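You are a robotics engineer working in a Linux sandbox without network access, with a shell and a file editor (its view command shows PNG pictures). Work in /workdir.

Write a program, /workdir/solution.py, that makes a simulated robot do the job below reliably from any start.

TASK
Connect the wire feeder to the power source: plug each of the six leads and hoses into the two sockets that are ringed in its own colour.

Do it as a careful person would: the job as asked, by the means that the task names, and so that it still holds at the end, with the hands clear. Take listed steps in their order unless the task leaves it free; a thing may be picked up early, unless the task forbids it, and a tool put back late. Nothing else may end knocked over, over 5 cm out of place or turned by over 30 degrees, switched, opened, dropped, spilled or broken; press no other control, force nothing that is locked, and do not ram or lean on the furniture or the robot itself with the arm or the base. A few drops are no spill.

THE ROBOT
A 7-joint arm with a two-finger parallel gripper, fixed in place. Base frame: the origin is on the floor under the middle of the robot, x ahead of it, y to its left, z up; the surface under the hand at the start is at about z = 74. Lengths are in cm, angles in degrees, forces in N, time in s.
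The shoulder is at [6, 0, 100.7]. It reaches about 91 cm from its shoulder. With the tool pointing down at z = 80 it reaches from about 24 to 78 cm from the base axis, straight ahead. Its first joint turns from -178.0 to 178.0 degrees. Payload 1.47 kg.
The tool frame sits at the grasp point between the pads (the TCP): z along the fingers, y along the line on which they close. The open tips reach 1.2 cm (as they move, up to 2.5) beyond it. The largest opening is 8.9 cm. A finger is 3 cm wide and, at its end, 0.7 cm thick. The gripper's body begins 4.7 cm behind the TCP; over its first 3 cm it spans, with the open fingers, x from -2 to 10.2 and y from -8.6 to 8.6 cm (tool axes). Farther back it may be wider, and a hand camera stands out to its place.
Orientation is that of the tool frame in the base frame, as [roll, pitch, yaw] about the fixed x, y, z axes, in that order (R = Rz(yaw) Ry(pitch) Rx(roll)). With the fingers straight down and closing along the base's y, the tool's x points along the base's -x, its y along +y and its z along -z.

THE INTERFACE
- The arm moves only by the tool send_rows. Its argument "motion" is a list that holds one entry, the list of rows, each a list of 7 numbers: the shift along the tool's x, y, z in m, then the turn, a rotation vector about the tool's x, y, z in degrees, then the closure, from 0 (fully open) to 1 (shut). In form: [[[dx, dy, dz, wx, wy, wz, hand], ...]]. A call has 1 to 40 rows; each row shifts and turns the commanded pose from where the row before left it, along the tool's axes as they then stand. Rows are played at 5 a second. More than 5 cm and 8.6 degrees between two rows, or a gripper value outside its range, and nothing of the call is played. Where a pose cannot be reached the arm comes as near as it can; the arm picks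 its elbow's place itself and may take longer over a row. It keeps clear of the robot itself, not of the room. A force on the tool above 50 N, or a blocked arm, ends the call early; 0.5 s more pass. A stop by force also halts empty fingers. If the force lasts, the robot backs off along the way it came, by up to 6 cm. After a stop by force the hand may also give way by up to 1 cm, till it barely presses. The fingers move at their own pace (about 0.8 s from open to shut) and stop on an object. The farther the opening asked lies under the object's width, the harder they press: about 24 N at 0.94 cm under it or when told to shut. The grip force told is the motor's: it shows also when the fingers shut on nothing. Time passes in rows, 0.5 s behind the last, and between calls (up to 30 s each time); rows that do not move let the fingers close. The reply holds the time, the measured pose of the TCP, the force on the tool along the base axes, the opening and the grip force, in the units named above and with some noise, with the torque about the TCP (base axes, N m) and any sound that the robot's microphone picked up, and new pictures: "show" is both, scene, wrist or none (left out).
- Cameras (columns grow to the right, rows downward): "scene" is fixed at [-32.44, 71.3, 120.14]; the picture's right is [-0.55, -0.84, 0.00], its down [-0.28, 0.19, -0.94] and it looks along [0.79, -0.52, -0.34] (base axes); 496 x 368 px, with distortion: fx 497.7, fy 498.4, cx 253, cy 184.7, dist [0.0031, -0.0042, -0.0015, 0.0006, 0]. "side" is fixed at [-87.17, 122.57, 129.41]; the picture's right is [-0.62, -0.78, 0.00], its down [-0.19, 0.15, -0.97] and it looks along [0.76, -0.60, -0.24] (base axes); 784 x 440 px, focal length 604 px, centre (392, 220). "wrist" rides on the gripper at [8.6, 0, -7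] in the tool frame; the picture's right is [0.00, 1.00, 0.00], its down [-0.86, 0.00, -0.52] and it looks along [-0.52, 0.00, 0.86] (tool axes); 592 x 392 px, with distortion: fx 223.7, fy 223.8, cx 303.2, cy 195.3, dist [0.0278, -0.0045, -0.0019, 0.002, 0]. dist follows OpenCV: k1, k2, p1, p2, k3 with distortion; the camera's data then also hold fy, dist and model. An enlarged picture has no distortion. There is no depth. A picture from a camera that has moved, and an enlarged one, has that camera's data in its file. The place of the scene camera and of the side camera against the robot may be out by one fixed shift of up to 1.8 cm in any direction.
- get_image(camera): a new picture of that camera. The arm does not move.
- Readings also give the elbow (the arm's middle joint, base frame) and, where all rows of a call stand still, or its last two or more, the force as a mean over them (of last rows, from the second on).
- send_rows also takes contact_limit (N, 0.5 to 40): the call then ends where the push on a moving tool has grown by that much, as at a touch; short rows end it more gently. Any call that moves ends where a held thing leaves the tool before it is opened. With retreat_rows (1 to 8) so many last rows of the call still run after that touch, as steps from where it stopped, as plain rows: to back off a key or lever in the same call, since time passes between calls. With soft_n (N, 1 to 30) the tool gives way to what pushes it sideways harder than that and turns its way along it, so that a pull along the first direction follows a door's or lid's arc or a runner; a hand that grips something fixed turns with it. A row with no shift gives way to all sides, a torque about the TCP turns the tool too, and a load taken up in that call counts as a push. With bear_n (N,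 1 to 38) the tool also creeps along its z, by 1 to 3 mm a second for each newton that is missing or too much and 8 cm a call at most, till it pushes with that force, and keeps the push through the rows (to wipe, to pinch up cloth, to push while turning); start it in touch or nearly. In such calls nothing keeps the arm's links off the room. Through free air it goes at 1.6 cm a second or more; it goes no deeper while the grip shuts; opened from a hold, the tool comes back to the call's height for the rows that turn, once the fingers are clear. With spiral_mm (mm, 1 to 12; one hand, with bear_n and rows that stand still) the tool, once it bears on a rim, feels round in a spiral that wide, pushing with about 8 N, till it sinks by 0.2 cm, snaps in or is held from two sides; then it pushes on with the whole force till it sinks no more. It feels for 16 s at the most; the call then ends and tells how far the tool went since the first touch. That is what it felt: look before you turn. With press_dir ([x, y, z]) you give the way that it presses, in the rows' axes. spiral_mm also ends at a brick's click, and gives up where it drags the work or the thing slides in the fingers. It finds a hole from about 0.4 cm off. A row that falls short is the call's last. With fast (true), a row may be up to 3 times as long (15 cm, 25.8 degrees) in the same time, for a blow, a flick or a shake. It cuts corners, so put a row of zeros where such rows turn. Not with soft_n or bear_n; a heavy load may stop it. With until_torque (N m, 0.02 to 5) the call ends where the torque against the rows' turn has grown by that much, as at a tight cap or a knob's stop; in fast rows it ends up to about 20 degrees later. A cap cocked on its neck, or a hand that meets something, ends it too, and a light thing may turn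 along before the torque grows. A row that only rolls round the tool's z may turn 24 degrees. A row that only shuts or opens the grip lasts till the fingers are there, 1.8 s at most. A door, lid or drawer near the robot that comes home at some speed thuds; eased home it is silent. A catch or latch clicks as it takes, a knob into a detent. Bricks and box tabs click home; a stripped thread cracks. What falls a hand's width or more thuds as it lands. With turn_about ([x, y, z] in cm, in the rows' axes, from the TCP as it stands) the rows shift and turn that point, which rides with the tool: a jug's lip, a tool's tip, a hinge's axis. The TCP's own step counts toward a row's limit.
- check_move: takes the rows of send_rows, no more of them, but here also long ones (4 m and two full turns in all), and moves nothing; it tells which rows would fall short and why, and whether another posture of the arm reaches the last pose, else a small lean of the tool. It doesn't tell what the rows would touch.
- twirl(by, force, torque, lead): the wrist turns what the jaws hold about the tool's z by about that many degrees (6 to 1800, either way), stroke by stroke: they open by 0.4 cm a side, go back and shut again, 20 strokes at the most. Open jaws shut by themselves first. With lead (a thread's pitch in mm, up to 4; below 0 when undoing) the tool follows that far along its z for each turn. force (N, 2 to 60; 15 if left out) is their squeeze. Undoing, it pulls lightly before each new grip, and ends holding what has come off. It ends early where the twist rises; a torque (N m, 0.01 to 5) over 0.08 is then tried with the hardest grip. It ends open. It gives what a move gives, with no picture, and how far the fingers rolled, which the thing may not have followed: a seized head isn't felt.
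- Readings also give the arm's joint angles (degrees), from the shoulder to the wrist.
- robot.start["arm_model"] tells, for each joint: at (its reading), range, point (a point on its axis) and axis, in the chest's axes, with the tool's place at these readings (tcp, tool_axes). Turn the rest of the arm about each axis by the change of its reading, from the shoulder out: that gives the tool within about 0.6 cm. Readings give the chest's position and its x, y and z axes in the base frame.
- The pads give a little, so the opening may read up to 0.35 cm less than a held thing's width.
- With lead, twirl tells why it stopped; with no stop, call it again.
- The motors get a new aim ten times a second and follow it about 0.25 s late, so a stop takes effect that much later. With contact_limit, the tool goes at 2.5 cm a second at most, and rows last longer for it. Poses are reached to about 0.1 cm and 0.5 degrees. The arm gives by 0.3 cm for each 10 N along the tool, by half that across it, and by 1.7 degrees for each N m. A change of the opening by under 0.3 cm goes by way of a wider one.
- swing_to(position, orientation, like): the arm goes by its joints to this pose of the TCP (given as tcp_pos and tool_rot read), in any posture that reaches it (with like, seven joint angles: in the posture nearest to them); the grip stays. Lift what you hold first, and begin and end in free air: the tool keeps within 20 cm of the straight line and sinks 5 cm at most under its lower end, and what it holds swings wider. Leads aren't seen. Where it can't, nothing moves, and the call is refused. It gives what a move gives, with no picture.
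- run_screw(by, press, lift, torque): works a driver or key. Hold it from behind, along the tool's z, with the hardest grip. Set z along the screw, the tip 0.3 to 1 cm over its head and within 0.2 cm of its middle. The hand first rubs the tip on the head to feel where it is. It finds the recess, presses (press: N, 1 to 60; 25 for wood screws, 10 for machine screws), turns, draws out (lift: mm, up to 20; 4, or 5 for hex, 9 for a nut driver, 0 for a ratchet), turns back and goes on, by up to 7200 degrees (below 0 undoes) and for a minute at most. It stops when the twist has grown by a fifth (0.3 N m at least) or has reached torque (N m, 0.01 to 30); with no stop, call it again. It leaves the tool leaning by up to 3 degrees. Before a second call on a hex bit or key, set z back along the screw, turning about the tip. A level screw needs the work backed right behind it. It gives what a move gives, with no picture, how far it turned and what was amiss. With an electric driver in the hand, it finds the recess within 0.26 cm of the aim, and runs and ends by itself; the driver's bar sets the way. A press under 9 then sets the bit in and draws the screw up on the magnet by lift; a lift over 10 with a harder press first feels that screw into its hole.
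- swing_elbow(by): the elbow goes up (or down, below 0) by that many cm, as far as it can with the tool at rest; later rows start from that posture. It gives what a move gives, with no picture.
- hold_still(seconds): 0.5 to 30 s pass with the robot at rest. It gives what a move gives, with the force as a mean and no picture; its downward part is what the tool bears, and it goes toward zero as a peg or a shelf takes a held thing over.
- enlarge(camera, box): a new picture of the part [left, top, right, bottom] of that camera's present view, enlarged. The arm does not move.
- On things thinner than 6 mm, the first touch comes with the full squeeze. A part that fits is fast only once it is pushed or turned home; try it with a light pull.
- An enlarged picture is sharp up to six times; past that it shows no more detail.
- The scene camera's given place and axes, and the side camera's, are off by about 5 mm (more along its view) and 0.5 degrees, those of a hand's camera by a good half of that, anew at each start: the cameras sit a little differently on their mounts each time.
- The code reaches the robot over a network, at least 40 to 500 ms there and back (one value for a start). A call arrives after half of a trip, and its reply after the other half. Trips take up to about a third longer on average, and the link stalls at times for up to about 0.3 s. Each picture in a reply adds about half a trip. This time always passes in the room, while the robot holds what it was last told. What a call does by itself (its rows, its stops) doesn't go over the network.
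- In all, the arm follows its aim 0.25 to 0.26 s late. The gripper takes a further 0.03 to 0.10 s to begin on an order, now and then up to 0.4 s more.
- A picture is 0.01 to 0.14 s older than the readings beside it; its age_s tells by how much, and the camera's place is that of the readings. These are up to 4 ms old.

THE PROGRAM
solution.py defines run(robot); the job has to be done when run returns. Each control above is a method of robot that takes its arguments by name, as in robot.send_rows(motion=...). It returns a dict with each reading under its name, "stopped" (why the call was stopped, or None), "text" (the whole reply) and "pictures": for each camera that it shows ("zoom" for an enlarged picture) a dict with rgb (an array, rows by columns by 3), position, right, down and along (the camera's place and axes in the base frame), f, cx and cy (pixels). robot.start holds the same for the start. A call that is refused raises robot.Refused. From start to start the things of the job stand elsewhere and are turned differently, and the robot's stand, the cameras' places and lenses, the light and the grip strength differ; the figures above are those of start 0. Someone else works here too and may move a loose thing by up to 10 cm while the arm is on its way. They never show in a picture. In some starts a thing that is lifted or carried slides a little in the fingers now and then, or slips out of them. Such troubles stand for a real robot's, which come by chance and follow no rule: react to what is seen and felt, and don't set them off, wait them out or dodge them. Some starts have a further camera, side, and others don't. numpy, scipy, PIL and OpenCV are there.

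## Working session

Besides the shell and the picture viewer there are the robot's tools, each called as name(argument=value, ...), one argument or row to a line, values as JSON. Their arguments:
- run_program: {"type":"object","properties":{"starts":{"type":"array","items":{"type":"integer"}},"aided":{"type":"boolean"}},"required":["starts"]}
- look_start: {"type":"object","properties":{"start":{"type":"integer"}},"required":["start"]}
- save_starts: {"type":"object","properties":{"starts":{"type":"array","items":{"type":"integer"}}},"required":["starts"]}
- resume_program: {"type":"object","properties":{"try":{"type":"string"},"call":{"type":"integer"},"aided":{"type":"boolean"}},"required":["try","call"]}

Start 0 reads:
clock: 0.0
tcp_pos: [45.77, 6.82, 106.23]
tool_rot: [-180.0, 0.0, -180.0]
wrist_force: [-0.1, 1.1, -0.1]
torque: [0.03, -0.02, 0.03]
width: 8.88
finger_force: 0.1
joint angles: [91.1, -40.1, -58.9, 114.3, -33.5, 89.3, -140.2]
elbow: [10.78, -16.54, 125.0]
chest position: [0.02, -0.01, 100.69]
chest axes: [[1.0, 0.0004, 0.0], [-0.0004, 1.0, 0.0], [0.0, 0.0, 1.0]]
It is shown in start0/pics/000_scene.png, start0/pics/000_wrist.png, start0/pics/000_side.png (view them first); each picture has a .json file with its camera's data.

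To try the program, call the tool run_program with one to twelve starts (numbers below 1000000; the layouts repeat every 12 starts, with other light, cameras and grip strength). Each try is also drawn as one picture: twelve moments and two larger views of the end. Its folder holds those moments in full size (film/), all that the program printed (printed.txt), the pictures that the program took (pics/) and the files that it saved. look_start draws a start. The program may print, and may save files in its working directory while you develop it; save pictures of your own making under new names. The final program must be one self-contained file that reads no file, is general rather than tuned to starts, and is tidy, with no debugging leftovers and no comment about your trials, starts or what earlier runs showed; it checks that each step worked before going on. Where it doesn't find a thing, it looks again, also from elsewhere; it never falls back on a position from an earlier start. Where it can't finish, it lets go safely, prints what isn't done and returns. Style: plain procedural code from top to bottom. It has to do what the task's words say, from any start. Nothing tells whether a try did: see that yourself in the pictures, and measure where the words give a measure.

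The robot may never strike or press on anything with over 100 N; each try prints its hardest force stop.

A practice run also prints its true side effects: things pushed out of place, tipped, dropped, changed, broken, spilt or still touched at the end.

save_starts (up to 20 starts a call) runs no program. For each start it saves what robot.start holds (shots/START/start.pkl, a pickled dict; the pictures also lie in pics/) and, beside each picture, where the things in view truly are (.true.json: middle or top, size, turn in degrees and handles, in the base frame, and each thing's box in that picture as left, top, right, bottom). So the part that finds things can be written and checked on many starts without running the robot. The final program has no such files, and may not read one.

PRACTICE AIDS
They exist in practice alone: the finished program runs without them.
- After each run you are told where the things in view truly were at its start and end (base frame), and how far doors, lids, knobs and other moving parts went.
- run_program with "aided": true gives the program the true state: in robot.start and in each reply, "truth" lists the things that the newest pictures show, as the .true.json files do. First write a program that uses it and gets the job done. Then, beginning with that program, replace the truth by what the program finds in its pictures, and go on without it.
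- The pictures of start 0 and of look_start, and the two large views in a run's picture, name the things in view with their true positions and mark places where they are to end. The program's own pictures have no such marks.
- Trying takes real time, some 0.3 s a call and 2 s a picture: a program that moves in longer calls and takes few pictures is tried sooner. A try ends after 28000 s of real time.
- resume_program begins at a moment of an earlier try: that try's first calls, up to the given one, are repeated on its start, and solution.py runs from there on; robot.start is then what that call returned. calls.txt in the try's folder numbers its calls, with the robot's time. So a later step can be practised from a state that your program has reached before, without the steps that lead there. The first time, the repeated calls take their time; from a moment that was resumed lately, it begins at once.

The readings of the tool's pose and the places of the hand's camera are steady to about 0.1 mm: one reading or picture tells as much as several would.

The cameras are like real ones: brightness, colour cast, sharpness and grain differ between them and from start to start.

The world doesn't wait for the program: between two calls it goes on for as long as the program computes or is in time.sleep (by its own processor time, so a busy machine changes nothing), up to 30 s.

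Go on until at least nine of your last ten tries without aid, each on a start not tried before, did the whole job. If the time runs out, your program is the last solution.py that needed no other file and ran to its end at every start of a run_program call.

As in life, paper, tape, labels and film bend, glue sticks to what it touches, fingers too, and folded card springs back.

```bash
cd /workdir; ls -laR . | head -50; cat start0/pics/*.json; nproc; python3 -V; pip list 2>/dev/null
```

```text
.:
total 16
drwxr-xr-x  4 agent agent 4096 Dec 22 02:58 .
drwxr-xr-x 22 root  root  4096 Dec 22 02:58 ..
drwxr-xr-x  2 agent agent 4096 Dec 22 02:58 pics
drwxr-xr-x  3 agent agent 4096 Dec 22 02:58 start0

./pics:
total 8
drwxr-xr-x 2 agent agent 4096 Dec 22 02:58 .
drwxr-xr-x 4 agent agent 4096 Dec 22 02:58 ..

./start0:
total 12
drwxr-xr-x 3 agent agent 4096 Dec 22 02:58 .
drwxr-xr-x 4 agent agent 4096 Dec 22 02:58 ..
drwxr-xr-x 2 agent agent 4096 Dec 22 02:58 pics

./start0/pics:
total 1028
drwxr-xr-x 2 agent agent   4096 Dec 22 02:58 .
drwxr-xr-x 3 agent agent   4096 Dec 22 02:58 ..
-rw-r--r-- 1 agent agent    274 Jan  1  1970 000_scene.json
-rw-r--r-- 1 agent agent 257428 Jan  1  1970 000_scene.png
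-rw-r--r-- 1 agent agent    199 Jan  1  1970 000_side.json
-rw-r--r-- 1 agent agent 448326 Jan  1  1970 000_side.png
-rw-r--r-- 1 agent agent    267 Jan  1  1970 000_wrist.json
-rw-r--r-- 1 agent agent 320679 Jan  1  1970 000_wrist.png
{"position": [-32.44, 71.3, 120.14], "right": [-0.5494, -0.8355, 0.0], "down": [-0.2832, 0.1862, -0.9408], "along": [0.7861, -0.5169, -0.3389], "f": 497.7, "cx": 253.0, "cy": 184.7, "fy": 498.4, "dist": [0.0031, -0.0042, -0.0015, 0.0006, 0], "model": "radial", "age_s": 0.1}{"position": [-87.17, 122.57, 129.41], "right": [-0.6202, -0.7844, 0.0], "down": [-0.1852, 0.1464, -0.9717], "along": [0.7623, -0.6027, -0.2361], "f": 604.4, "cx": 392.0, "cy": 220.0, "age_s": 0.081}{"position": [37.17, 6.82, 113.25], "right": [0.0017, 1.0, 0.0012], "down": [0.856, -0.0021, 0.5169], "along": [0.5169, 0.0001, -0.856], "f": 223.7, "cx": 303.2, "cy": 195.3, "fy": 223.8, "dist": [0.0278, -0.0045, -0.0019, 0.002, 0], "model": "radial", "age_s": 0.04}2
Python 3.13.15
```

View /workdir/start0/pics/000_scene.png

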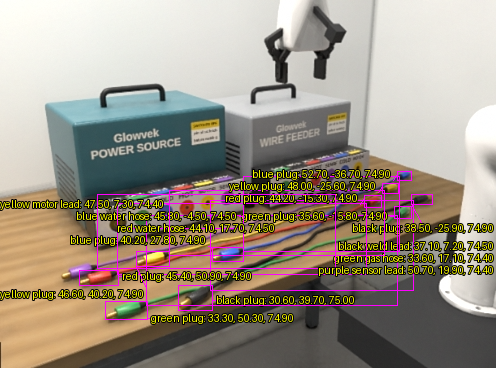

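View /workdir/start0/pics/000_wrist.png

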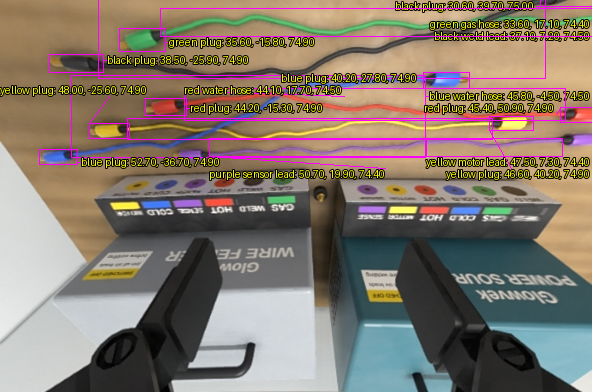

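View /workdir/start0/pics/000_side.png

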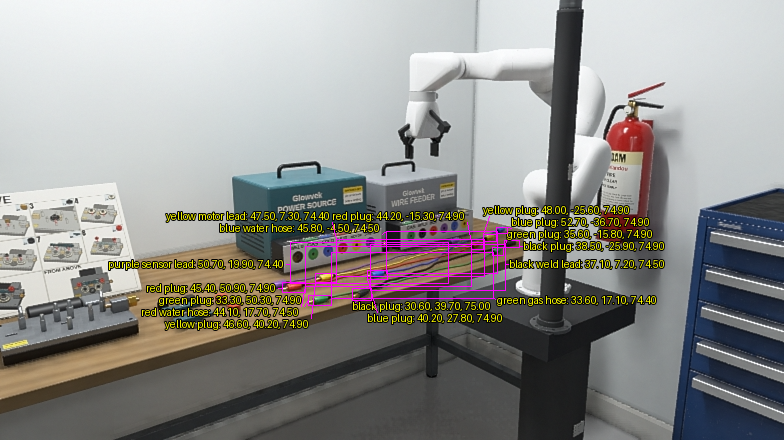

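save_starts(
  starts=[0,1,2,3,4,5,6,7,8,9,10,11],
)

```text
shots/0: start.pkl, pics/000_scene.true.json, pics/000_wrist.true.json, pics/000_side.true.json
shots/1: start.pkl, pics/000_scene.true.json, pics/000_wrist.true.json, pics/000_side.true.json
shots/2: start.pkl, pics/000_scene.true.json, pics/000_wrist.true.json, pics/000_side.true.json
shots/3: start.pkl, pics/000_scene.true.json, pics/000_wrist.true.json, pics/000_side.true.json
shots/4: start.pkl, pics/000_scene.true.json, pics/000_wrist.true.json, pics/000_side.true.json
shots/5: start.pkl, pics/000_scene.true.json, pics/000_wrist.true.json, pics/000_side.true.json
shots/6: start.pkl, pics/000_scene.true.json, pics/000_wrist.true.json, pics/000_side.true.json
shots/7: start.pkl, pics/000_scene.true.json, pics/000_wrist.true.json, pics/000_side.true.json
shots/8: start.pkl, pics/000_scene.true.json, pics/000_wrist.true.json, pics/000_side.true.json
shots/9: start.pkl, pics/000_scene.true.json, pics/000_wrist.true.json, pics/000_side.true.json
shots/10: start.pkl, pics/000_scene.true.json, pics/000_wrist.true.json, pics/000_side.true.json
shots/11: start.pkl, pics/000_scene.true.json, pics/000_wrist.true.json, pics/000_side.true.json
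```

```bash
cd /workdir; ls -R shots/0; cat shots/0/pics/000_wrist.true.json; echo; python3 -c "
import pickle
d=pickle.load(open('shots/0/start.pkl','rb'))
for k,v in d.items():
    if k=='pictures':
        for c,p in v.items(): print(c,{a:(b if a!='rgb' else b.shape) for a,b in p.items()})
    else: print(k,v)
"; python3 -c "import cv2,scipy,numpy;print(cv2.__version__,scipy.__version__,numpy.__version__)"; python3 -c "import torch"; python3 -c "import sklearn"; python3 -c "import matplotlib"; which gcc
```

```text
shots/0:
pics
start.pkl

shots/0/pics:
000_scene.json
000_scene.png
000_scene.true.json
000_side.json
000_side.png
000_side.true.json
000_wrist.json
000_wrist.png
000_wrist.true.json
{"time_s": 0.0, "things": [{"name": "black weld lead", "centre": [37.1, 7.2, 74.5], "corners": [[31.4, 36.7, 75.1], [38.6, -22.8, 74.9], [38.6, -22.8, 74.9], [31.4, 36.7, 75.1]], "top_z": 75.1, "box": [98, -4, 545, 78]}, {"name": "black plug", "centre": [30.6, 39.7, 75.0], "size": [1.8, 1.8, 6.6], "yaw": 16.0, "tilt": 88, "foot_top_z": [73.9, 76.0], "box": [540, -12, 593, 6]}, {"name": "black plug", "centre": [38.5, -25.9, 74.9], "size": [1.8, 1.8, 6.6], "yaw": -3.0, "tilt": 90, "foot_top_z": [74.0, 75.8], "box": [49, 54, 103, 72]}, {"name": "green gas hose", "centre": [33.6, 17.1, 74.4], "corners": [[33.3, 47.3, 74.9], [34.9, -12.9, 74.9], [34.9, -12.9, 74.9], [33.3, 47.3, 74.9]], "top_z": 74.9, "box": [160, 8, 615, 36]}, {"name": "green plug", "centre": [33.3, 50.3, 74.9], "size": [1.8, 1.8, 6.4], "yaw": 0.0, "tilt": 90, "foot_top_z": [74.0, 75.8]}, {"name": "green plug", "centre": [35.6, -15.8, 74.9], "size": [1.8, 1.8, 6.4], "yaw": 14.0, "tilt": 90, "foot_top_z": [74.0, 75.8], "box": [119, 28, 165, 51]}, {"name": "blue water hose", "centre": [45.8, -4.5, 74.5], "corners":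 [[40.1, 24.8, 74.9], [52.3, -33.7, 74.9], [52.3, -33.7, 74.9], [40.1, 24.8, 74.9]], "top_z": 74.9, "box": [71, 75, 425, 157]}, {"name": "blue plug", "centre": [40.2, 27.8, 74.9], "size": [1.8, 1.8, 6.4], "yaw": -1.0, "tilt": 90, "foot_top_z": [74.0, 75.8], "box": [423, 72, 469, 88]}, {"name": "blue plug", "centre": [52.7, -36.7, 74.9], "size": [1.8, 1.8, 6.4], "yaw": 9.0, "tilt": 90, "foot_top_z": [74.0, 75.8], "box": [39, 149, 77, 164]}, {"name": "red water hose", "centre": [44.1, 17.7, 74.5], "corners": [[43.7, -12.4, 74.9], [43.7, -12.4, 74.9], [45.3, 47.9, 74.9], [45.3, 47.9, 74.9]], "top_z": 74.9, "box": [184, 88, 565, 120]}, {"name": "red plug", "centre": [45.4, 50.9, 74.9], "size": [1.8, 1.8, 6.4], "yaw": -1.0, "tilt": 90, "foot_top_z": [74.0, 75.8], "box": [560, 107, 607, 122]}, {"name": "red plug", "centre": [44.2, -15.3, 74.9], "size": [1.8, 1.8, 6.4], "yaw": 9.0, "tilt": 90, "foot_top_z": [74.0, 75.8], "box": [145, 98, 186, 115]}, {"name": "yellow motor lead", "centre": [47.5, 7.3, 74.4], "corners": [[46.6, 37.3, 74.9], [47.7, -22.7, 74.9], [47.7, -22.7, 74.9], [46.6, 37.3, 74.9]], "top_z": 74.9, "box": [127, 118, 492, 139]}, {"name": "yellow plug", "centre": [46.6, 40.2, 74.9], "size": [1.8, 1.8, 6.2], "yaw": 1.0, "tilt": 90, "foot_top_z": [74.0, 75.8], "box": [489, 116, 533, 130]}, {"name": "yellow plug", "centre": [48.0, -25.6, 74.9], "size": [1.8, 1.8, 6.2], "yaw": 5.0, "tilt": 90, "foot_top_z": [74.0, 75.8], "box": [89, 123, 129, 138]}, {"name": "purple sensor lead", "centre": [50.7, 19.9, 74.4], "corners": [[49.5, 50.0, 74.9], [52.0, -10.3, 74.9], [52.0, -10.3, 74.9], [49.5, 50.0, 74.9]], "top_z": 74.9, "box": [209, 138, 562, 156]}]}
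stopped None
text clock: 0.0
tcp_pos: [45.77, 6.82, 106.23]
tool_rot: [-180.0, 0.0, -180.0]
wrist_force: [-0.1, 1.1, -0.1]
torque: [0.03, -0.02, 0.03]
width: 8.88
finger_force: 0.1
joint angles: [91.1, -40.1, -58.9, 114.3, -33.5, 89.3, -140.2]
elbow: [10.78, -16.54, 125.0]
chest position: [0.02, -0.01, 100.69]
chest axes: [[1.0, 0.0004, 0.0], [-0.0004, 1.0, 0.0], [0.0, 0.0, 1.0]]
clock 0.0
tcp_pos [45.77, 6.82, 106.23]
tool_rot [-180.0, 0.0, -180.0]
wrist_force [-0.1, 1.1, -0.1]
torque [0.03, -0.02, 0.03]
width 8.88
finger_force 0.1
joint angles [91.1, -40.1, -58.9, 114.3, -33.5, 89.3, -140.2]
elbow [10.78, -16.54, 125.0]
chest position [0.02, -0.01, 100.69]
chest axes [[1.0, 0.0004, 0.0], [-0.0004, 1.0, 0.0], [0.0, 0.0, 1.0]]
scene {'position': array([-32.44,  71.3 , 120.14]), 'right': array([-0.5494, -0.8355,  0.    ]), 'down': array([-0.2832,  0.1862, -0.9408]), 'along': array([ 0.7861, -0.5169, -0.3389]), 'f': 497.7, 'cx': 253.0, 'cy': 184.7, 'fy': 498.4, 'dist': array([ 0.0031, -0.0042, -0.0015,  0.0006,  0.    ]), 'model': 'radial', 'age_s': 0.1, 'rgb': (368, 496, 3)}
wrist {'position': array([ 37.17,   6.82, 113.25]), 'right': array([0.0017, 1.    , 0.0012]), 'down': array([ 0.856 , -0.0021,  0.5169]), 'along': array([ 5.169e-01,  1.000e-04, -8.560e-01]), 'f': 223.7, 'cx': 303.2, 'cy': 195.3, 'fy': 223.8, 'dist': array([ 0.0278, -0.0045, -0.0019,  0.002 ,  0.    ]), 'model': 'radial', 'age_s': 0.04, 'rgb': (392, 592, 3)}
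side {'position': array([-87.17, 122.57, 129.41]), 'right': array([-0.6202, -0.7844,  0.    ]), 'down': array([-0.1852,  0.1464, -0.9717]), 'along': array([ 0.7623, -0.6027, -0.2361]), 'f': 604.4, 'cx': 392.0, 'cy': 220.0, 'age_s': 0.081, 'rgb': (440, 784, 3)}
arm_model {'at': [91.12, -40.15, -58.94, 114.29, -33.53, 89.32, -140.17], 'range': [[-175.0, 175.0], [-116.0, 118.0], [-175.0, 175.0], [-3.0, 181.0], [-175.0, 175.0], [-95.0, 178.0], [-175.0, 175.0]], 'point': [[6.0, 0.0, 0.0], [6.0, 0.0, 0.0], [6.37, -18.89, 22.4], [10.83, -16.73, 24.14], [39.94, 1.94, 30.22], [39.94, 1.94, 30.22], [45.78, 6.81, 20.52]], 'axis': [[0.0, 0.0, 1.0], [-0.9998, -0.0196, 0.0], [0.0126, -0.6447, 0.7644], [-0.5286, 0.6446, 0.5523], [0.7684, 0.6398, -0.0113], [-0.6399, 0.7685, 0.0001], [0.0004, 0.0005, -1.0]], 'slides': [False, False, False, False, False, False, False], 'tcp': [45.79, 6.82, 5.54], 'tool_axes': [[-1.0, 0.0009, -0.0004], [0.0009, 1.0, 0.0005], [0.0004, 0.0005, -1.0]]}
4.12.0 1.16.1 2.3.5Traceback (most recent call last):
  File "<string>", line 1, in <module>
    import torch
ModuleNotFoundError: No module named 'torch'
Traceback (most recent call last):
  File "<string>", line 1, in <module>
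    import sklearn
ModuleNotFoundError: No module named 'sklearn'
Traceback (most recent call last):
  File "<string>", line 1, in <module>
    import matplotlib
ModuleNotFoundError: No module named 'matplotlib'
which: no gcc in (/usr/local/sbin:/usr/local/bin:/usr/sbin:/usr/bin:/sbin:/bin)
```

```bash
cd /workdir; python3 -c "
import json
for c in ['scene','side']:
  d=json.load(open('shots/0/pics/000_%s.true.json'%c))
  print(type(d))
  for t in (d if isinstance(d,list) else d.items()): print(t)
  break
"
```

```text
<class 'dict'>
('time_s', 0.0)
('things', [{'name': 'black weld lead', 'centre': [37.1, 7.2, 74.5], 'corners': [[31.4, 36.7, 75.1], [38.6, -22.8, 74.9], [38.6, -22.8, 74.9], [31.4, 36.7, 75.1]], 'top_z': 75.1, 'box': [210, 200, 413, 290]}, {'name': 'black plug', 'centre': [30.6, 39.7, 75.0], 'size': [1.8, 1.8, 6.6], 'yaw': 16.0, 'tilt': 88, 'foot_top_z': [73.9, 76.0], 'box': [178, 285, 212, 310]}, {'name': 'black plug', 'centre': [38.5, -25.9, 74.9], 'size': [1.8, 1.8, 6.6], 'yaw': -3.0, 'tilt': 90, 'foot_top_z': [74.0, 75.8], 'box': [411, 194, 432, 204]}, {'name': 'green gas hose', 'centre': [33.6, 17.1, 74.4], 'corners': [[33.3, 47.3, 74.9], [34.9, -12.9, 74.9], [34.9, -12.9, 74.9], [33.3, 47.3, 74.9]], 'top_z': 74.9, 'box': [146, 215, 397, 305]}, {'name': 'green plug', 'centre': [33.3, 50.3, 74.9], 'size': [1.8, 1.8, 6.4], 'yaw': 0.0, 'tilt': 90, 'foot_top_z': [74.0, 75.8], 'box': [105, 301, 147, 319]}, {'name': 'green plug', 'centre': [35.6, -15.8, 74.9], 'size': [1.8, 1.8, 6.4], 'yaw': 14.0, 'tilt': 90, 'foot_top_z': [74.0, 75.8], 'box': [394, 206, 411, 218]}, {'name': 'blue water hose', 'centre': [45.8, -4.5, 74.5], 'corners': [[40.1, 24.8, 74.9], [52.3, -33.7, 74.9], [52.3, -33.7, 74.9], [40.1, 24.8, 74.9]], 'top_z': 74.9, 'box': [243, 176, 399, 251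]}, {'name': 'blue plug', 'centre': [40.2, 27.8, 74.9], 'size': [1.8, 1.8, 6.4], 'yaw': -1.0, 'tilt': 90, 'foot_top_z': [74.0, 75.8], 'box': [212, 247, 243, 261]}, {'name': 'blue plug', 'centre': [52.7, -36.7, 74.9], 'size': [1.8, 1.8, 6.4], 'yaw': 9.0, 'tilt': 90, 'foot_top_z': [74.0, 75.8], 'box': [397, 171, 411, 180]}, {'name': 'red water hose', 'centre': [44.1, 17.7, 74.5], 'corners': [[43.7, -12.4, 74.9], [43.7, -12.4, 74.9], [45.3, 47.9, 74.9], [45.3, 47.9, 74.9]], 'top_z': 74.9, 'box': [117, 203, 366, 274]}, {'name': 'red plug', 'centre': [45.4, 50.9, 74.9], 'size': [1.8, 1.8, 6.4], 'yaw': -1.0, 'tilt': 90, 'foot_top_z': [74.0, 75.8], 'box': [79, 270, 118, 285]}, {'name': 'red plug', 'centre': [44.2, -15.3, 74.9], 'size': [1.8, 1.8, 6.4], 'yaw': 9.0, 'tilt': 90, 'foot_top_z': [74.0, 75.8], 'box': [364, 195, 381, 207]}, {'name': 'yellow motor lead', 'centre': [47.5, 7.3, 74.4], 'corners': [[46.6, 37.3, 74.9], [47.7, -22.7, 74.9], [47.7, -22.7, 74.9], [46.6, 37.3, 74.9]], 'top_z': 74.9, 'box': [169, 190, 384, 255]}, {'name': 'yellow plug', 'centre': [46.6, 40.2, 74.9], 'size': [1.8, 1.8, 6.2], 'yaw': 1.0, 'tilt': 90, 'foot_top_z': [74.0, 75.8], 'box': [136, 251, 169, 266]}, {'name': 'yellow plug', 'centre': [48.0, -25.6, 74.9], 'size': [1.8, 1.8, 6.2], 'yaw': 5.0, 'tilt': 90, 'foot_top_z': [74.0, 75.8], 'box': [382, 183, 398, 193]}, {'name': 'purple sensor lead', 'centre': [50.7, 19.9, 74.4], 'corners': [[49.5, 50.0, 74.9], [52.0, -10.3, 74.9], [52.0, -10.3, 74.9], [49.5, 50.0, 74.9]], 'top_z': 74.9, 'box': [97, 194, 335, 268]}])
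```

```bash
cd /workdir; mkdir -p v; python3 -c "
import cv2,numpy as np
for c in ['wrist','scene']:
  ims=[cv2.imread(f'shots/{i}/pics/000_{c}.png') for i in range(12)]
  print([i.shape for i in ims])
  h,w=ims[0].shape[:2]
  ims=[cv2.resize(i,(w,h)) for i in ims]
  cv2.imwrite(f'v/{c}.png',np.vstack([np.hstack(ims[3*r:3*r+3]) for r in range(4)]))
"
python3 -c "
import json,pickle
for i in range(12):
  s=pickle.load(open(f'shots/{i}/start.pkl','rb'))
  print(i,s['tcp_pos'],s['tool_rot'],s['chest position'],s['joint angles'],list(s['pictures']), s['pictures']['wrist']['f'],s['pictures']['wrist']['dist'])
  seen={}
  for c in ['scene','side','wrist']:
    for t in json.load(open(f'shots/{i}/pics/000_{c}.true.json'))['things']:
      seen[(t['name'],tuple(t['centre']))]=t
  for k,t in sorted(seen.items()):
    if 'plug' in k[0] or 'size' in t: print('   ',k,t.get('size'),t.get('yaw'),t.get('tilt'))
" | head -90
```

```text
[(392, 592, 3), (392, 592, 3), (392, 592, 3), (392, 592, 3), (392, 592, 3), (392, 592, 3), (392, 592, 3), (392, 592, 3), (392, 592, 3), (392, 592, 3), (392, 592, 3), (392, 592, 3)]
[(368, 496, 3), (368, 496, 3), (368, 496, 3), (368, 496, 3), (368, 496, 3), (368, 496, 3), (368, 496, 3), (368, 496, 3), (368, 496, 3), (368, 496, 3), (368, 496, 3), (368, 496, 3)]
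0 [45.77, 6.82, 106.23] [-180.0, 0.0, -180.0] [0.02, -0.01, 100.69] [91.1, -40.1, -58.9, 114.3, -33.5, 89.3, -140.2] ['scene', 'wrist', 'side'] 223.7 [ 0.0278 -0.0045 -0.0019  0.002   0.    ]
    ('black plug', (30.6, 39.7, 75.0)) [1.8, 1.8, 6.6] 16.0 88
    ('black plug', (38.5, -25.9, 74.9)) [1.8, 1.8, 6.6] -3.0 90
    ('blue plug', (40.2, 27.8, 74.9)) [1.8, 1.8, 6.4] -1.0 90
    ('blue plug', (52.7, -36.7, 74.9)) [1.8, 1.8, 6.4] 9.0 90
    ('green plug', (33.3, 50.3, 74.9)) [1.8, 1.8, 6.4] 0.0 90
    ('green plug', (35.6, -15.8, 74.9)) [1.8, 1.8, 6.4] 14.0 90
    ('red plug', (44.2, -15.3, 74.9)) [1.8, 1.8, 6.4] 9.0 90
    ('red plug', (45.4, 50.9, 74.9)) [1.8, 1.8, 6.4] -1.0 90
    ('yellow plug', (46.6, 40.2, 74.9)) [1.8, 1.8, 6.2] 1.0 90
    ('yellow plug', (48.0, -25.6, 74.9)) [1.8, 1.8, 6.2] 5.0 90
1 [43.4, 3.63, 101.58] [180.0, 0.0, 180.0] [-0.0, -0.01, 100.7] [82.4, -46.4, -56.8, 126.0, -37.5, 85.2, -140.4] ['scene', 'wrist', 'side'] 223.7 [ 0.0278 -0.0045 -0.0019  0.002   0.    ]
    ('black plug', (22.5, 48.2, 75.0)) [1.8, 1.8, 6.6] 35.0 85
    ('black plug', (62.9, -4.3, 74.9)) [1.8, 1.8, 6.6] 48.0 90
    ('blue plug', (17.6, 45.8, 74.9)) [1.8, 1.8, 6.4] 48.0 90
    ('blue plug', (66.5, 0.8, 74.9)) [1.8, 1.8, 6.4] 47.0 90
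    ('green plug', (2.8, 48.5, 74.9)) [1.8, 1.8, 6.4] 54.0 90
    ('green plug', (29.7, 68.8, 83.7)) [1.8, 1.8, 6.4] -166.0 90
    ('red plug', (12.1, 59.4, 74.9)) [1.8, 1.8, 6.4] 48.0 90
    ('red plug', (58.8, 12.1, 74.9)) [1.8, 1.8, 6.4] 45.0 90
    ('yellow plug', (23.9, 51.3, 74.9)) [1.8, 1.8, 6.2] 49.0 90
    ('yellow plug', (74.1, 8.2, 74.9)) [1.8, 1.8, 6.2] 49.0 90
2 [44.42, 14.01, 103.0] [180.0, 0.0, 180.0] [0.01, -0.0, 100.69] [94.7, -33.0, -59.7, 119.1, -28.5, 80.3, -135.2] ['scene', 'wrist', 'side'] 223.7 [ 0.0278 -0.0045 -0.0019  0.002   0.    ]
    ('black plug', (43.4, 9.1, 74.9)) [1.8, 1.8, 6.6] 0.0 90
    ('black plug', (43.8, -57.5, 74.9)) [1.8, 1.8, 6.6] 0.0 90
    ('blue plug', (49.4, -54.1, 74.9)) [1.8, 1.8, 6.4] -3.0 90
    ('blue plug', (52.3, 12.2, 74.9)) [1.8, 1.8, 6.4] -3.0 90
    ('green plug', (46.6, 25.1, 74.9)) [1.8, 1.8, 6.4] 1.0 90
    ('green plug', (47.5, -41.3, 74.9)) [1.8, 1.8, 6.4] 1.0 90
    ('red plug', (53.0, -39.7, 74.9)) [1.8, 1.8, 6.4] -3.0 90
    ('red plug', (56.0, 26.7, 74.9)) [1.8, 1.8, 6.4] -3.0 90
    ('yellow plug', (56.9, -56.8, 74.9)) [1.8, 1.8, 6.2] -2.0 90
    ('yellow plug', (59.2, 9.4, 74.9)) [1.8, 1.8, 6.2] -2.0 90
3 [39.12, 1.94, 105.59] [-180.0, 0.0, -180.0] [-0.01, -0.01, 100.7] [72.6, -49.6, -45.6, 126.8, -33.0, 92.2, -142.3] ['scene', 'wrist', 'side'] 223.7 [ 0.0278 -0.0045 -0.0019  0.002   0.    ]
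    ('black plug', (37.8, -26.5, 74.9)) [1.8, 1.8, 6.6] -1.0 90
    ('black plug', (38.8, 40.1, 74.9)) [1.8, 1.8, 6.6] -1.0 90
    ('blue plug', (46.0, -37.2, 74.9)) [1.8, 1.8, 6.4] -1.0 90
    ('blue plug', (47.1, 29.2, 74.9)) [1.8, 1.8, 6.4] -1.0 90
    ('green plug', (41.9, -19.9, 74.9)) [1.8, 1.8, 6.4] -2.0 90
    ('green plug', (44.2, 46.5, 74.9)) [1.8, 1.8, 6.4] -2.0 90
    ('red plug', (59.0, -10.5, 74.9)) [1.8, 1.8, 6.4] -6.0 90
    ('red plug', (65.9, 55.5, 74.9)) [1.8, 1.8, 6.4] -14.0 90
    ('yellow plug', (52.2, -24.0, 74.9)) [1.8, 1.8, 6.2] -1.0 90
    ('yellow plug', (53.0, 42.2, 74.9)) [1.8, 1.8, 6.2] -1.0 90
4 [41.62, 33.44, 102.22] [180.0, 0.0, 180.0] [-0.01, 0.01, 100.69] [41.5, 2.0, 1.7, 105.5, -0.1, 72.5, -136.8] ['scene', 'wrist', 'side'] 223.7 [ 0.0278 -0.0045 -0.0019  0.002   0.    ]
    ('black plug', (10.9, 44.6, 74.9)) [1.8, 1.8, 6.6] 46.0 90
    ('black plug', (59.1, -1.5, 74.9)) [1.8, 1.8, 6.6] 47.0 90
    ('blue plug', (31.1, 55.8, 74.9)) [1.8, 1.8, 6.4] 23.0 89
    ('blue plug', (66.6, 2.0, 74.9)) [1.8, 1.8, 6.4] 58.0 90
    ('green plug', (4.7, 53.3, 74.9)) [1.8, 1.8, 6.4] 45.0 90
    ('green plug', (55.7, 11.7, 74.9)) [1.8, 1.8, 6.4] 67.0 90
    ('red plug', (8.0, 56.4, 74.9)) [1.8, 1.8, 6.4] 43.0 90
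    ('red plug', (57.7, 14.1, 74.9)) [1.8, 1.8, 6.4] 65.0 90
    ('yellow plug', (22.9, 53.5, 74.9)) [1.8, 1.8, 6.2] 46.0 90
    ('yellow plug', (70.4, 7.4, 74.9)) [1.8, 1.8, 6.2] 46.0 90
5 [44.23, 9.53, 106.87] [-180.0, 0.0, -180.0] [0.0, 0.01, 100.67] [88.9, -36.9, -55.1, 115.4, -29.5, 88.1, -138.9] ['scene', 'wrist', 'side'] 223.7 [ 0.0278 -0.0045 -0.0019  0.002   0.    ]
    ('black plug', (36.6, 31.9, 74.9)) [1.8, 1.8, 6.6] 0.0 90
    ('black plug', (36.8, -34.7, 74.9)) [1.8, 1.8, 6.6] 0.0 90
    ('blue plug', (58.5, -43.8, 74.9)) [1.8, 1.8, 6.4] -1.0 90
    ('blue plug', (59.1, 22.3, 74.9)) [1.8, 1.8, 6.4] -8.0 90
    ('green plug', (40.6, 44.0, 74.9)) [1.8, 1.8, 6.4] 2.0 90
    ('green plug', (43.0, -22.3, 74.9)) [1.8, 1.8, 6.4] 2.0 90
    ('red plug', (48.2, -25.7, 74.9)) [1.8, 1.8, 6.4] 0.0 90
    ('red plug', (48.6, 40.6, 74.9)) [1.8, 1.8, 6.4] 0.0 90
    ('yellow plug', (51.1, -34.2, 74.9)) [1.8, 1.8, 6.2] -1.0 90
    ('yellow plug', (51.8, 32.0, 74.9)) [1.8, 1.8, 6.2] -1.0 90
6 [34.94, 13.99, 103.51] [180.0, 0.0, 180.0] [-0.0, 0.01, 100.7] [65.8, -37.1, -30.2, 133.5, -18.0, 80.1, -136.0] ['scene', 'wrist', 'side'] 223.7 [ 0.0278 -0.0045 -0.0019  0.002   0.    ]
    ('black plug', (37.7, 14.1, 74.9)) [1.8, 1.8, 6.6] 4.0 90
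    ('black plug', (42.5, -52.3, 74.9)) [1.8, 1.8, 6.6] 4.0 90
    ('blue plug', (44.7, 5.8, 74.9)) [1.8, 1.8, 6.4] 6.0 90
    ('blue plug', (46.5, -60.6, 74.9)) [1.8, 1.8, 6.4] 1.0 90
    ('green plug', (42.6, 28.1, 74.9)) [1.8, 1.8, 6.4] 0.0 90
    ('green plug', (62.6, -28.8, 74.9)) [1.8, 1.8, 6.4] 62.0 90
    ('red plug', (49.9, 24.3, 74.9)) [1.8, 1.8, 6.4] 0.0 90
    ('red plug', (50.3, -42.1, 74.9)) [1.8, 1.8, 6.4] 0.0 90
    ('yellow plug', (47.4, 6.3, 74.9)) [1.8, 1.8, 6.2] 41.0 90
    ('yellow plug', (57.3, -56.2, 74.9)) [1.8, 1.8, 6.2] -2.0 90
7 [45.38, -9.17, 104.95] [180.0, 0.0, -179.9] [0.02, 0.02, 100.71] [-97.8, -44.2, 60.4, 115.8, 37.3, 89.9, 133.7] ['scene', 'wrist', 'side'] 223.7 [ 0.0278 -0.0045 -0.0019  0.002   0.    ]
    ('black plug', (36.6, 17.0, 74.9)) [1.8, 1.8, 6.6] 2.0 90
    ('black plug', (38.7, -49.6, 74.9)) [1.8, 1.8, 6.6] 2.0 90
    ('blue plug', (42.6, 28.3, 74.9)) [1.8, 1.8, 6.4] -8.0 90
    ('blue plug', (44.5, -36.7, 74.9)) [1.8, 1.8, 6.4] -12.0 90
    ('green plug', (41.9, -29.5, 74.9)) [1.8, 1.8, 6.4] -1.0 90
    ('green plug', (47.0, 36.5, 74.9)) [1.8, 1.8, 6.4] -5.0 90
    ('red plug', (50.1, -37.3, 74.9)) [1.8, 1.8, 6.4] -3.0 90
    ('red plug', (53.0, 29.1, 74.9)) [1.8, 1.8, 6.4] -3.0 90
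    ('yellow plug', (50.1, -56.6, 74.9)) [1.8, 1.8, 6.2] -9.0 90
    ('yellow plug', (60.8, 8.7, 74.9)) [1.8, 1.8, 6.2] -9.0 90
8 [39.27, -28.39, 107.99] [180.0, 0.0, 180.0] [-0.02, 0.0, 100.7] [-33.3, -8.1, -6.6, 107.1, -0.9, 80.9, 140.3] ['scene', 'wrist', 'side'] 223.7 [ 0.0278 -0.0045 -0.0019  0.002   0.    ]
    ('black plug', (43.5, 15.8, 74.9)) [1.8, 1.8, 6.6] 4.0 90Exception ignored on flushing sys.stdout:
BrokenPipeError: [Errno 32] Broken pipe
```

View /workdir/v/wrist.png

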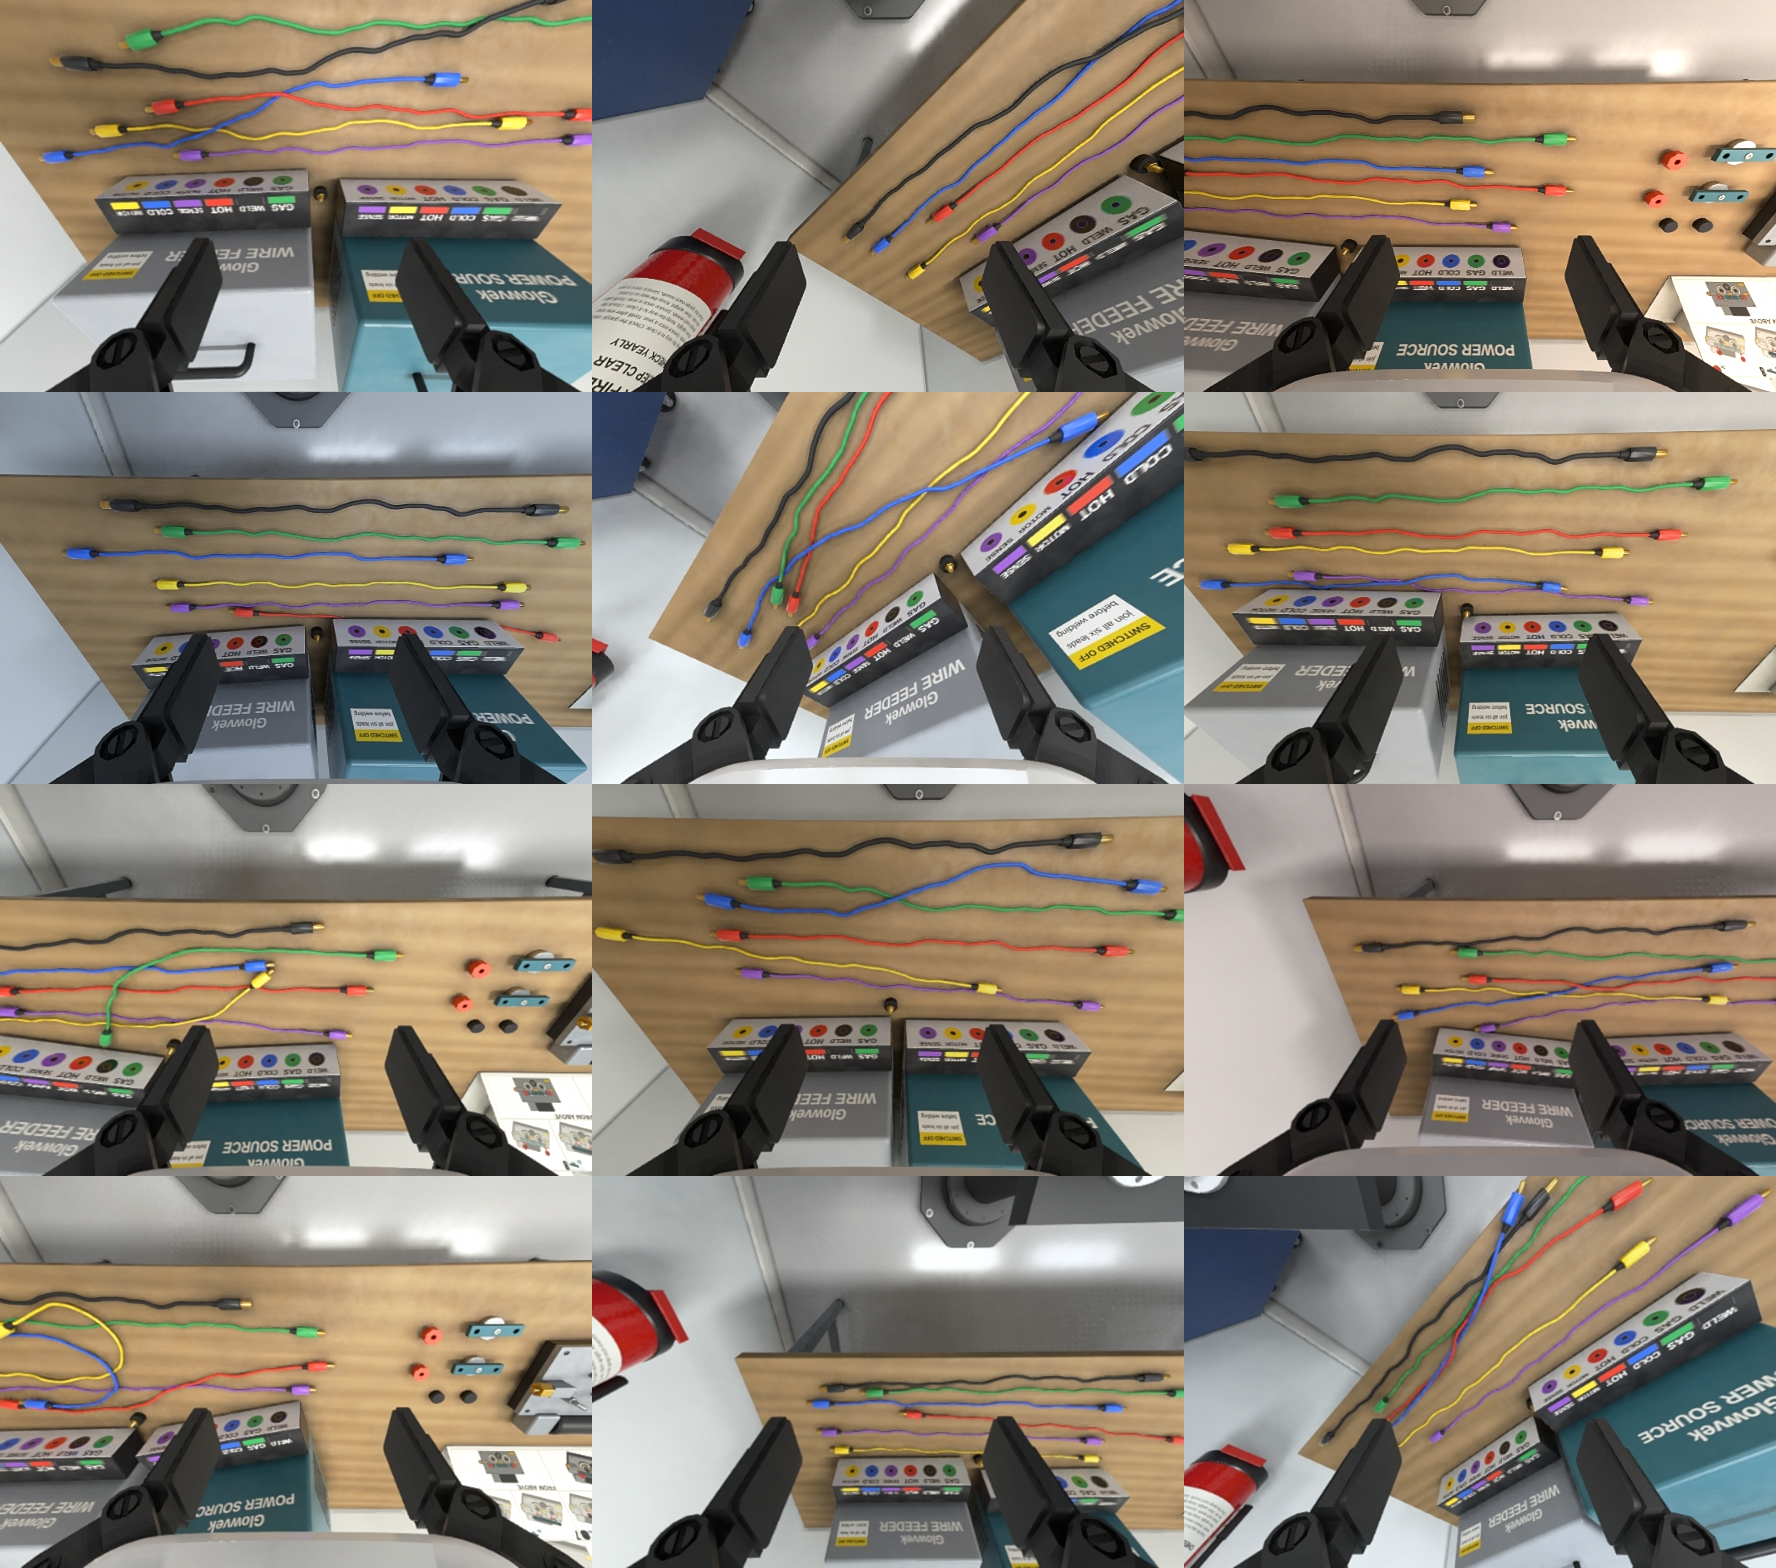

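View /workdir/v/scene.png

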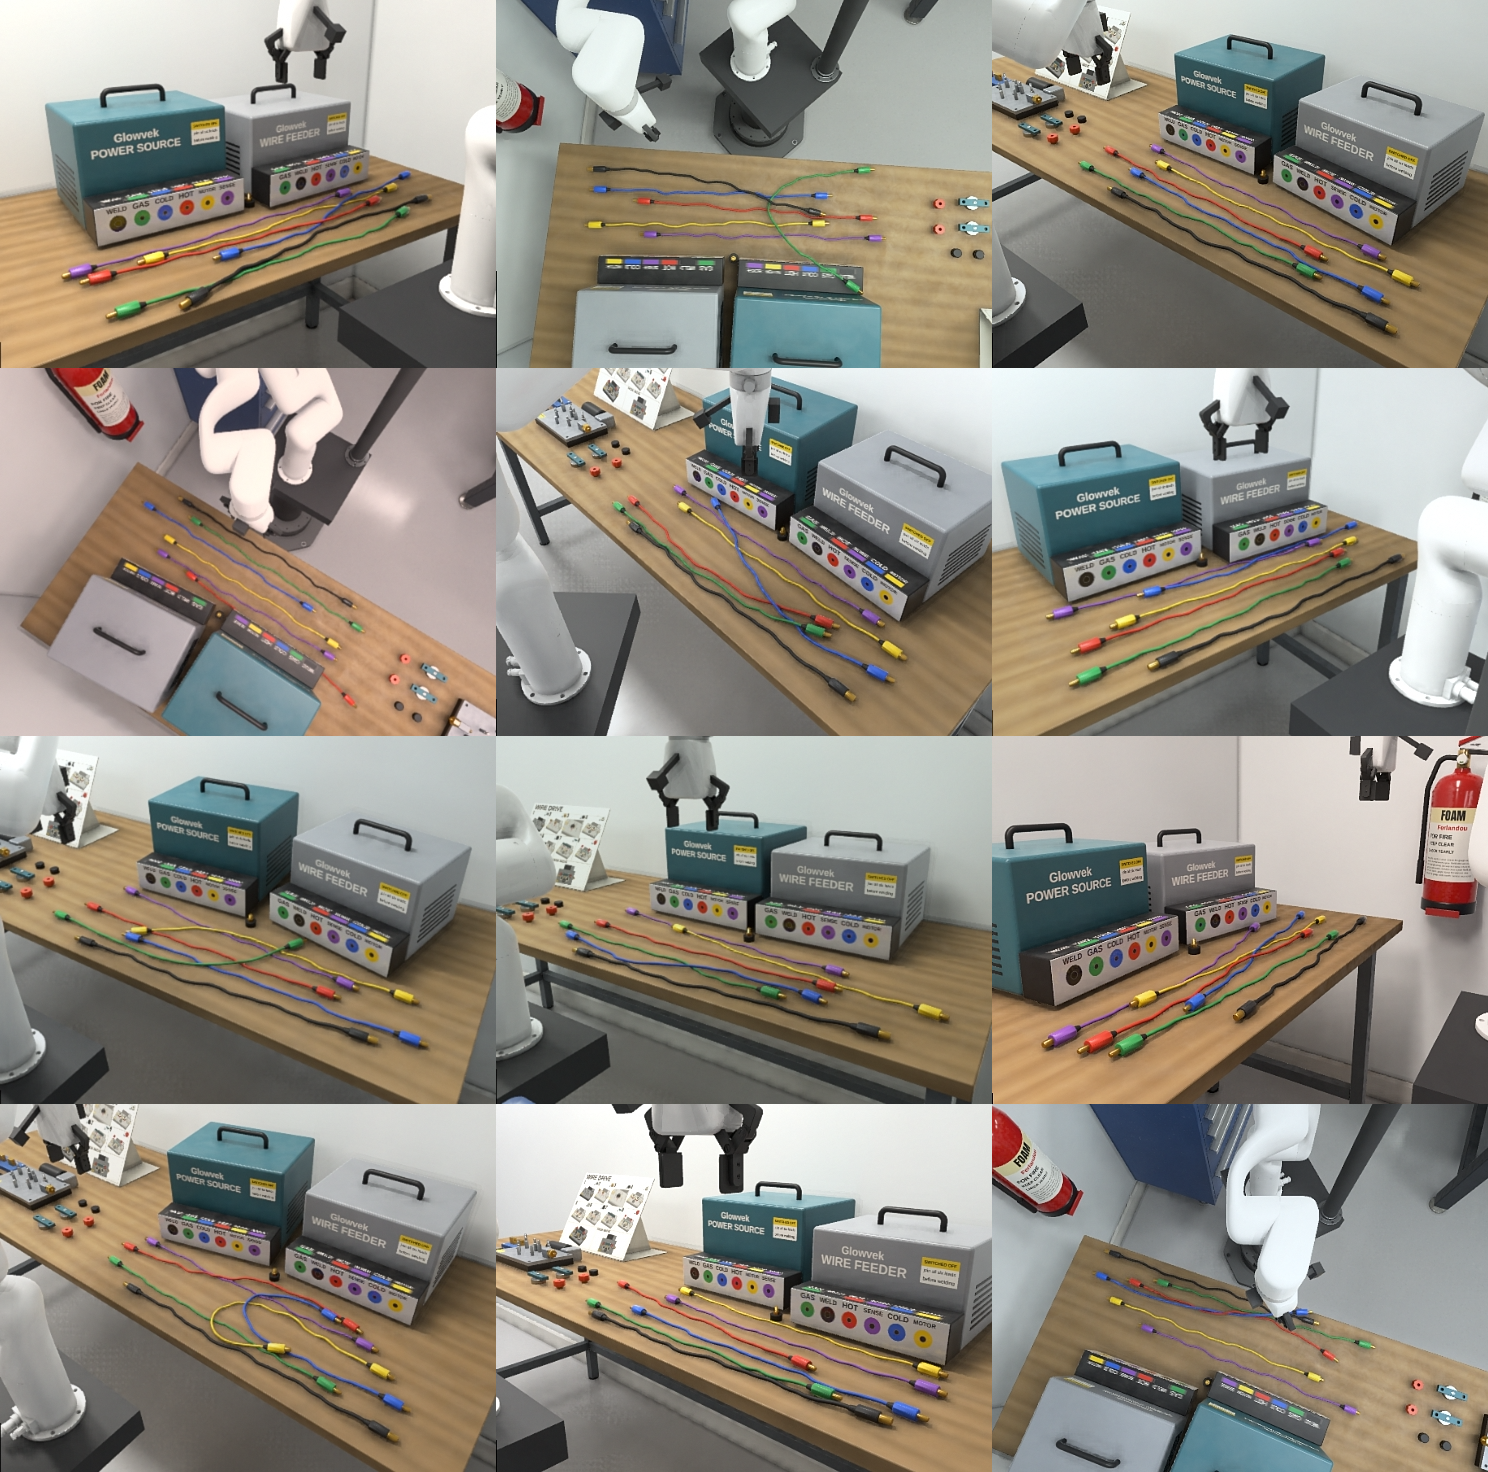

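look_start(
  start=9,
)

```text
clock: 0.0
tcp_pos: [38.53, 26.97, 105.41]
tool_rot: [180.0, 0.0, 180.0]
wrist_force: [-0.9, 0.0, 1.1]
torque: [0.02, 0.0, 0.0]
width: 8.89
finger_force: 0.0
joint angles: [40.6, -11.0, -0.8, 114.4, -0.2, 76.6, -140.2]
elbow: [5.92, -0.29, 130.47]
chest position: [-0.01, 0.0, 100.68]
chest axes: [[1.0, 0.0004, 0.0], [-0.0004, 1.0, 0.0], [0.0, 0.0, 1.0]]
pictures: runs/002_start9/pics/000_scene.png, runs/002_start9/pics/000_wrist.png, runs/002_start9/pics/000_side.png
```

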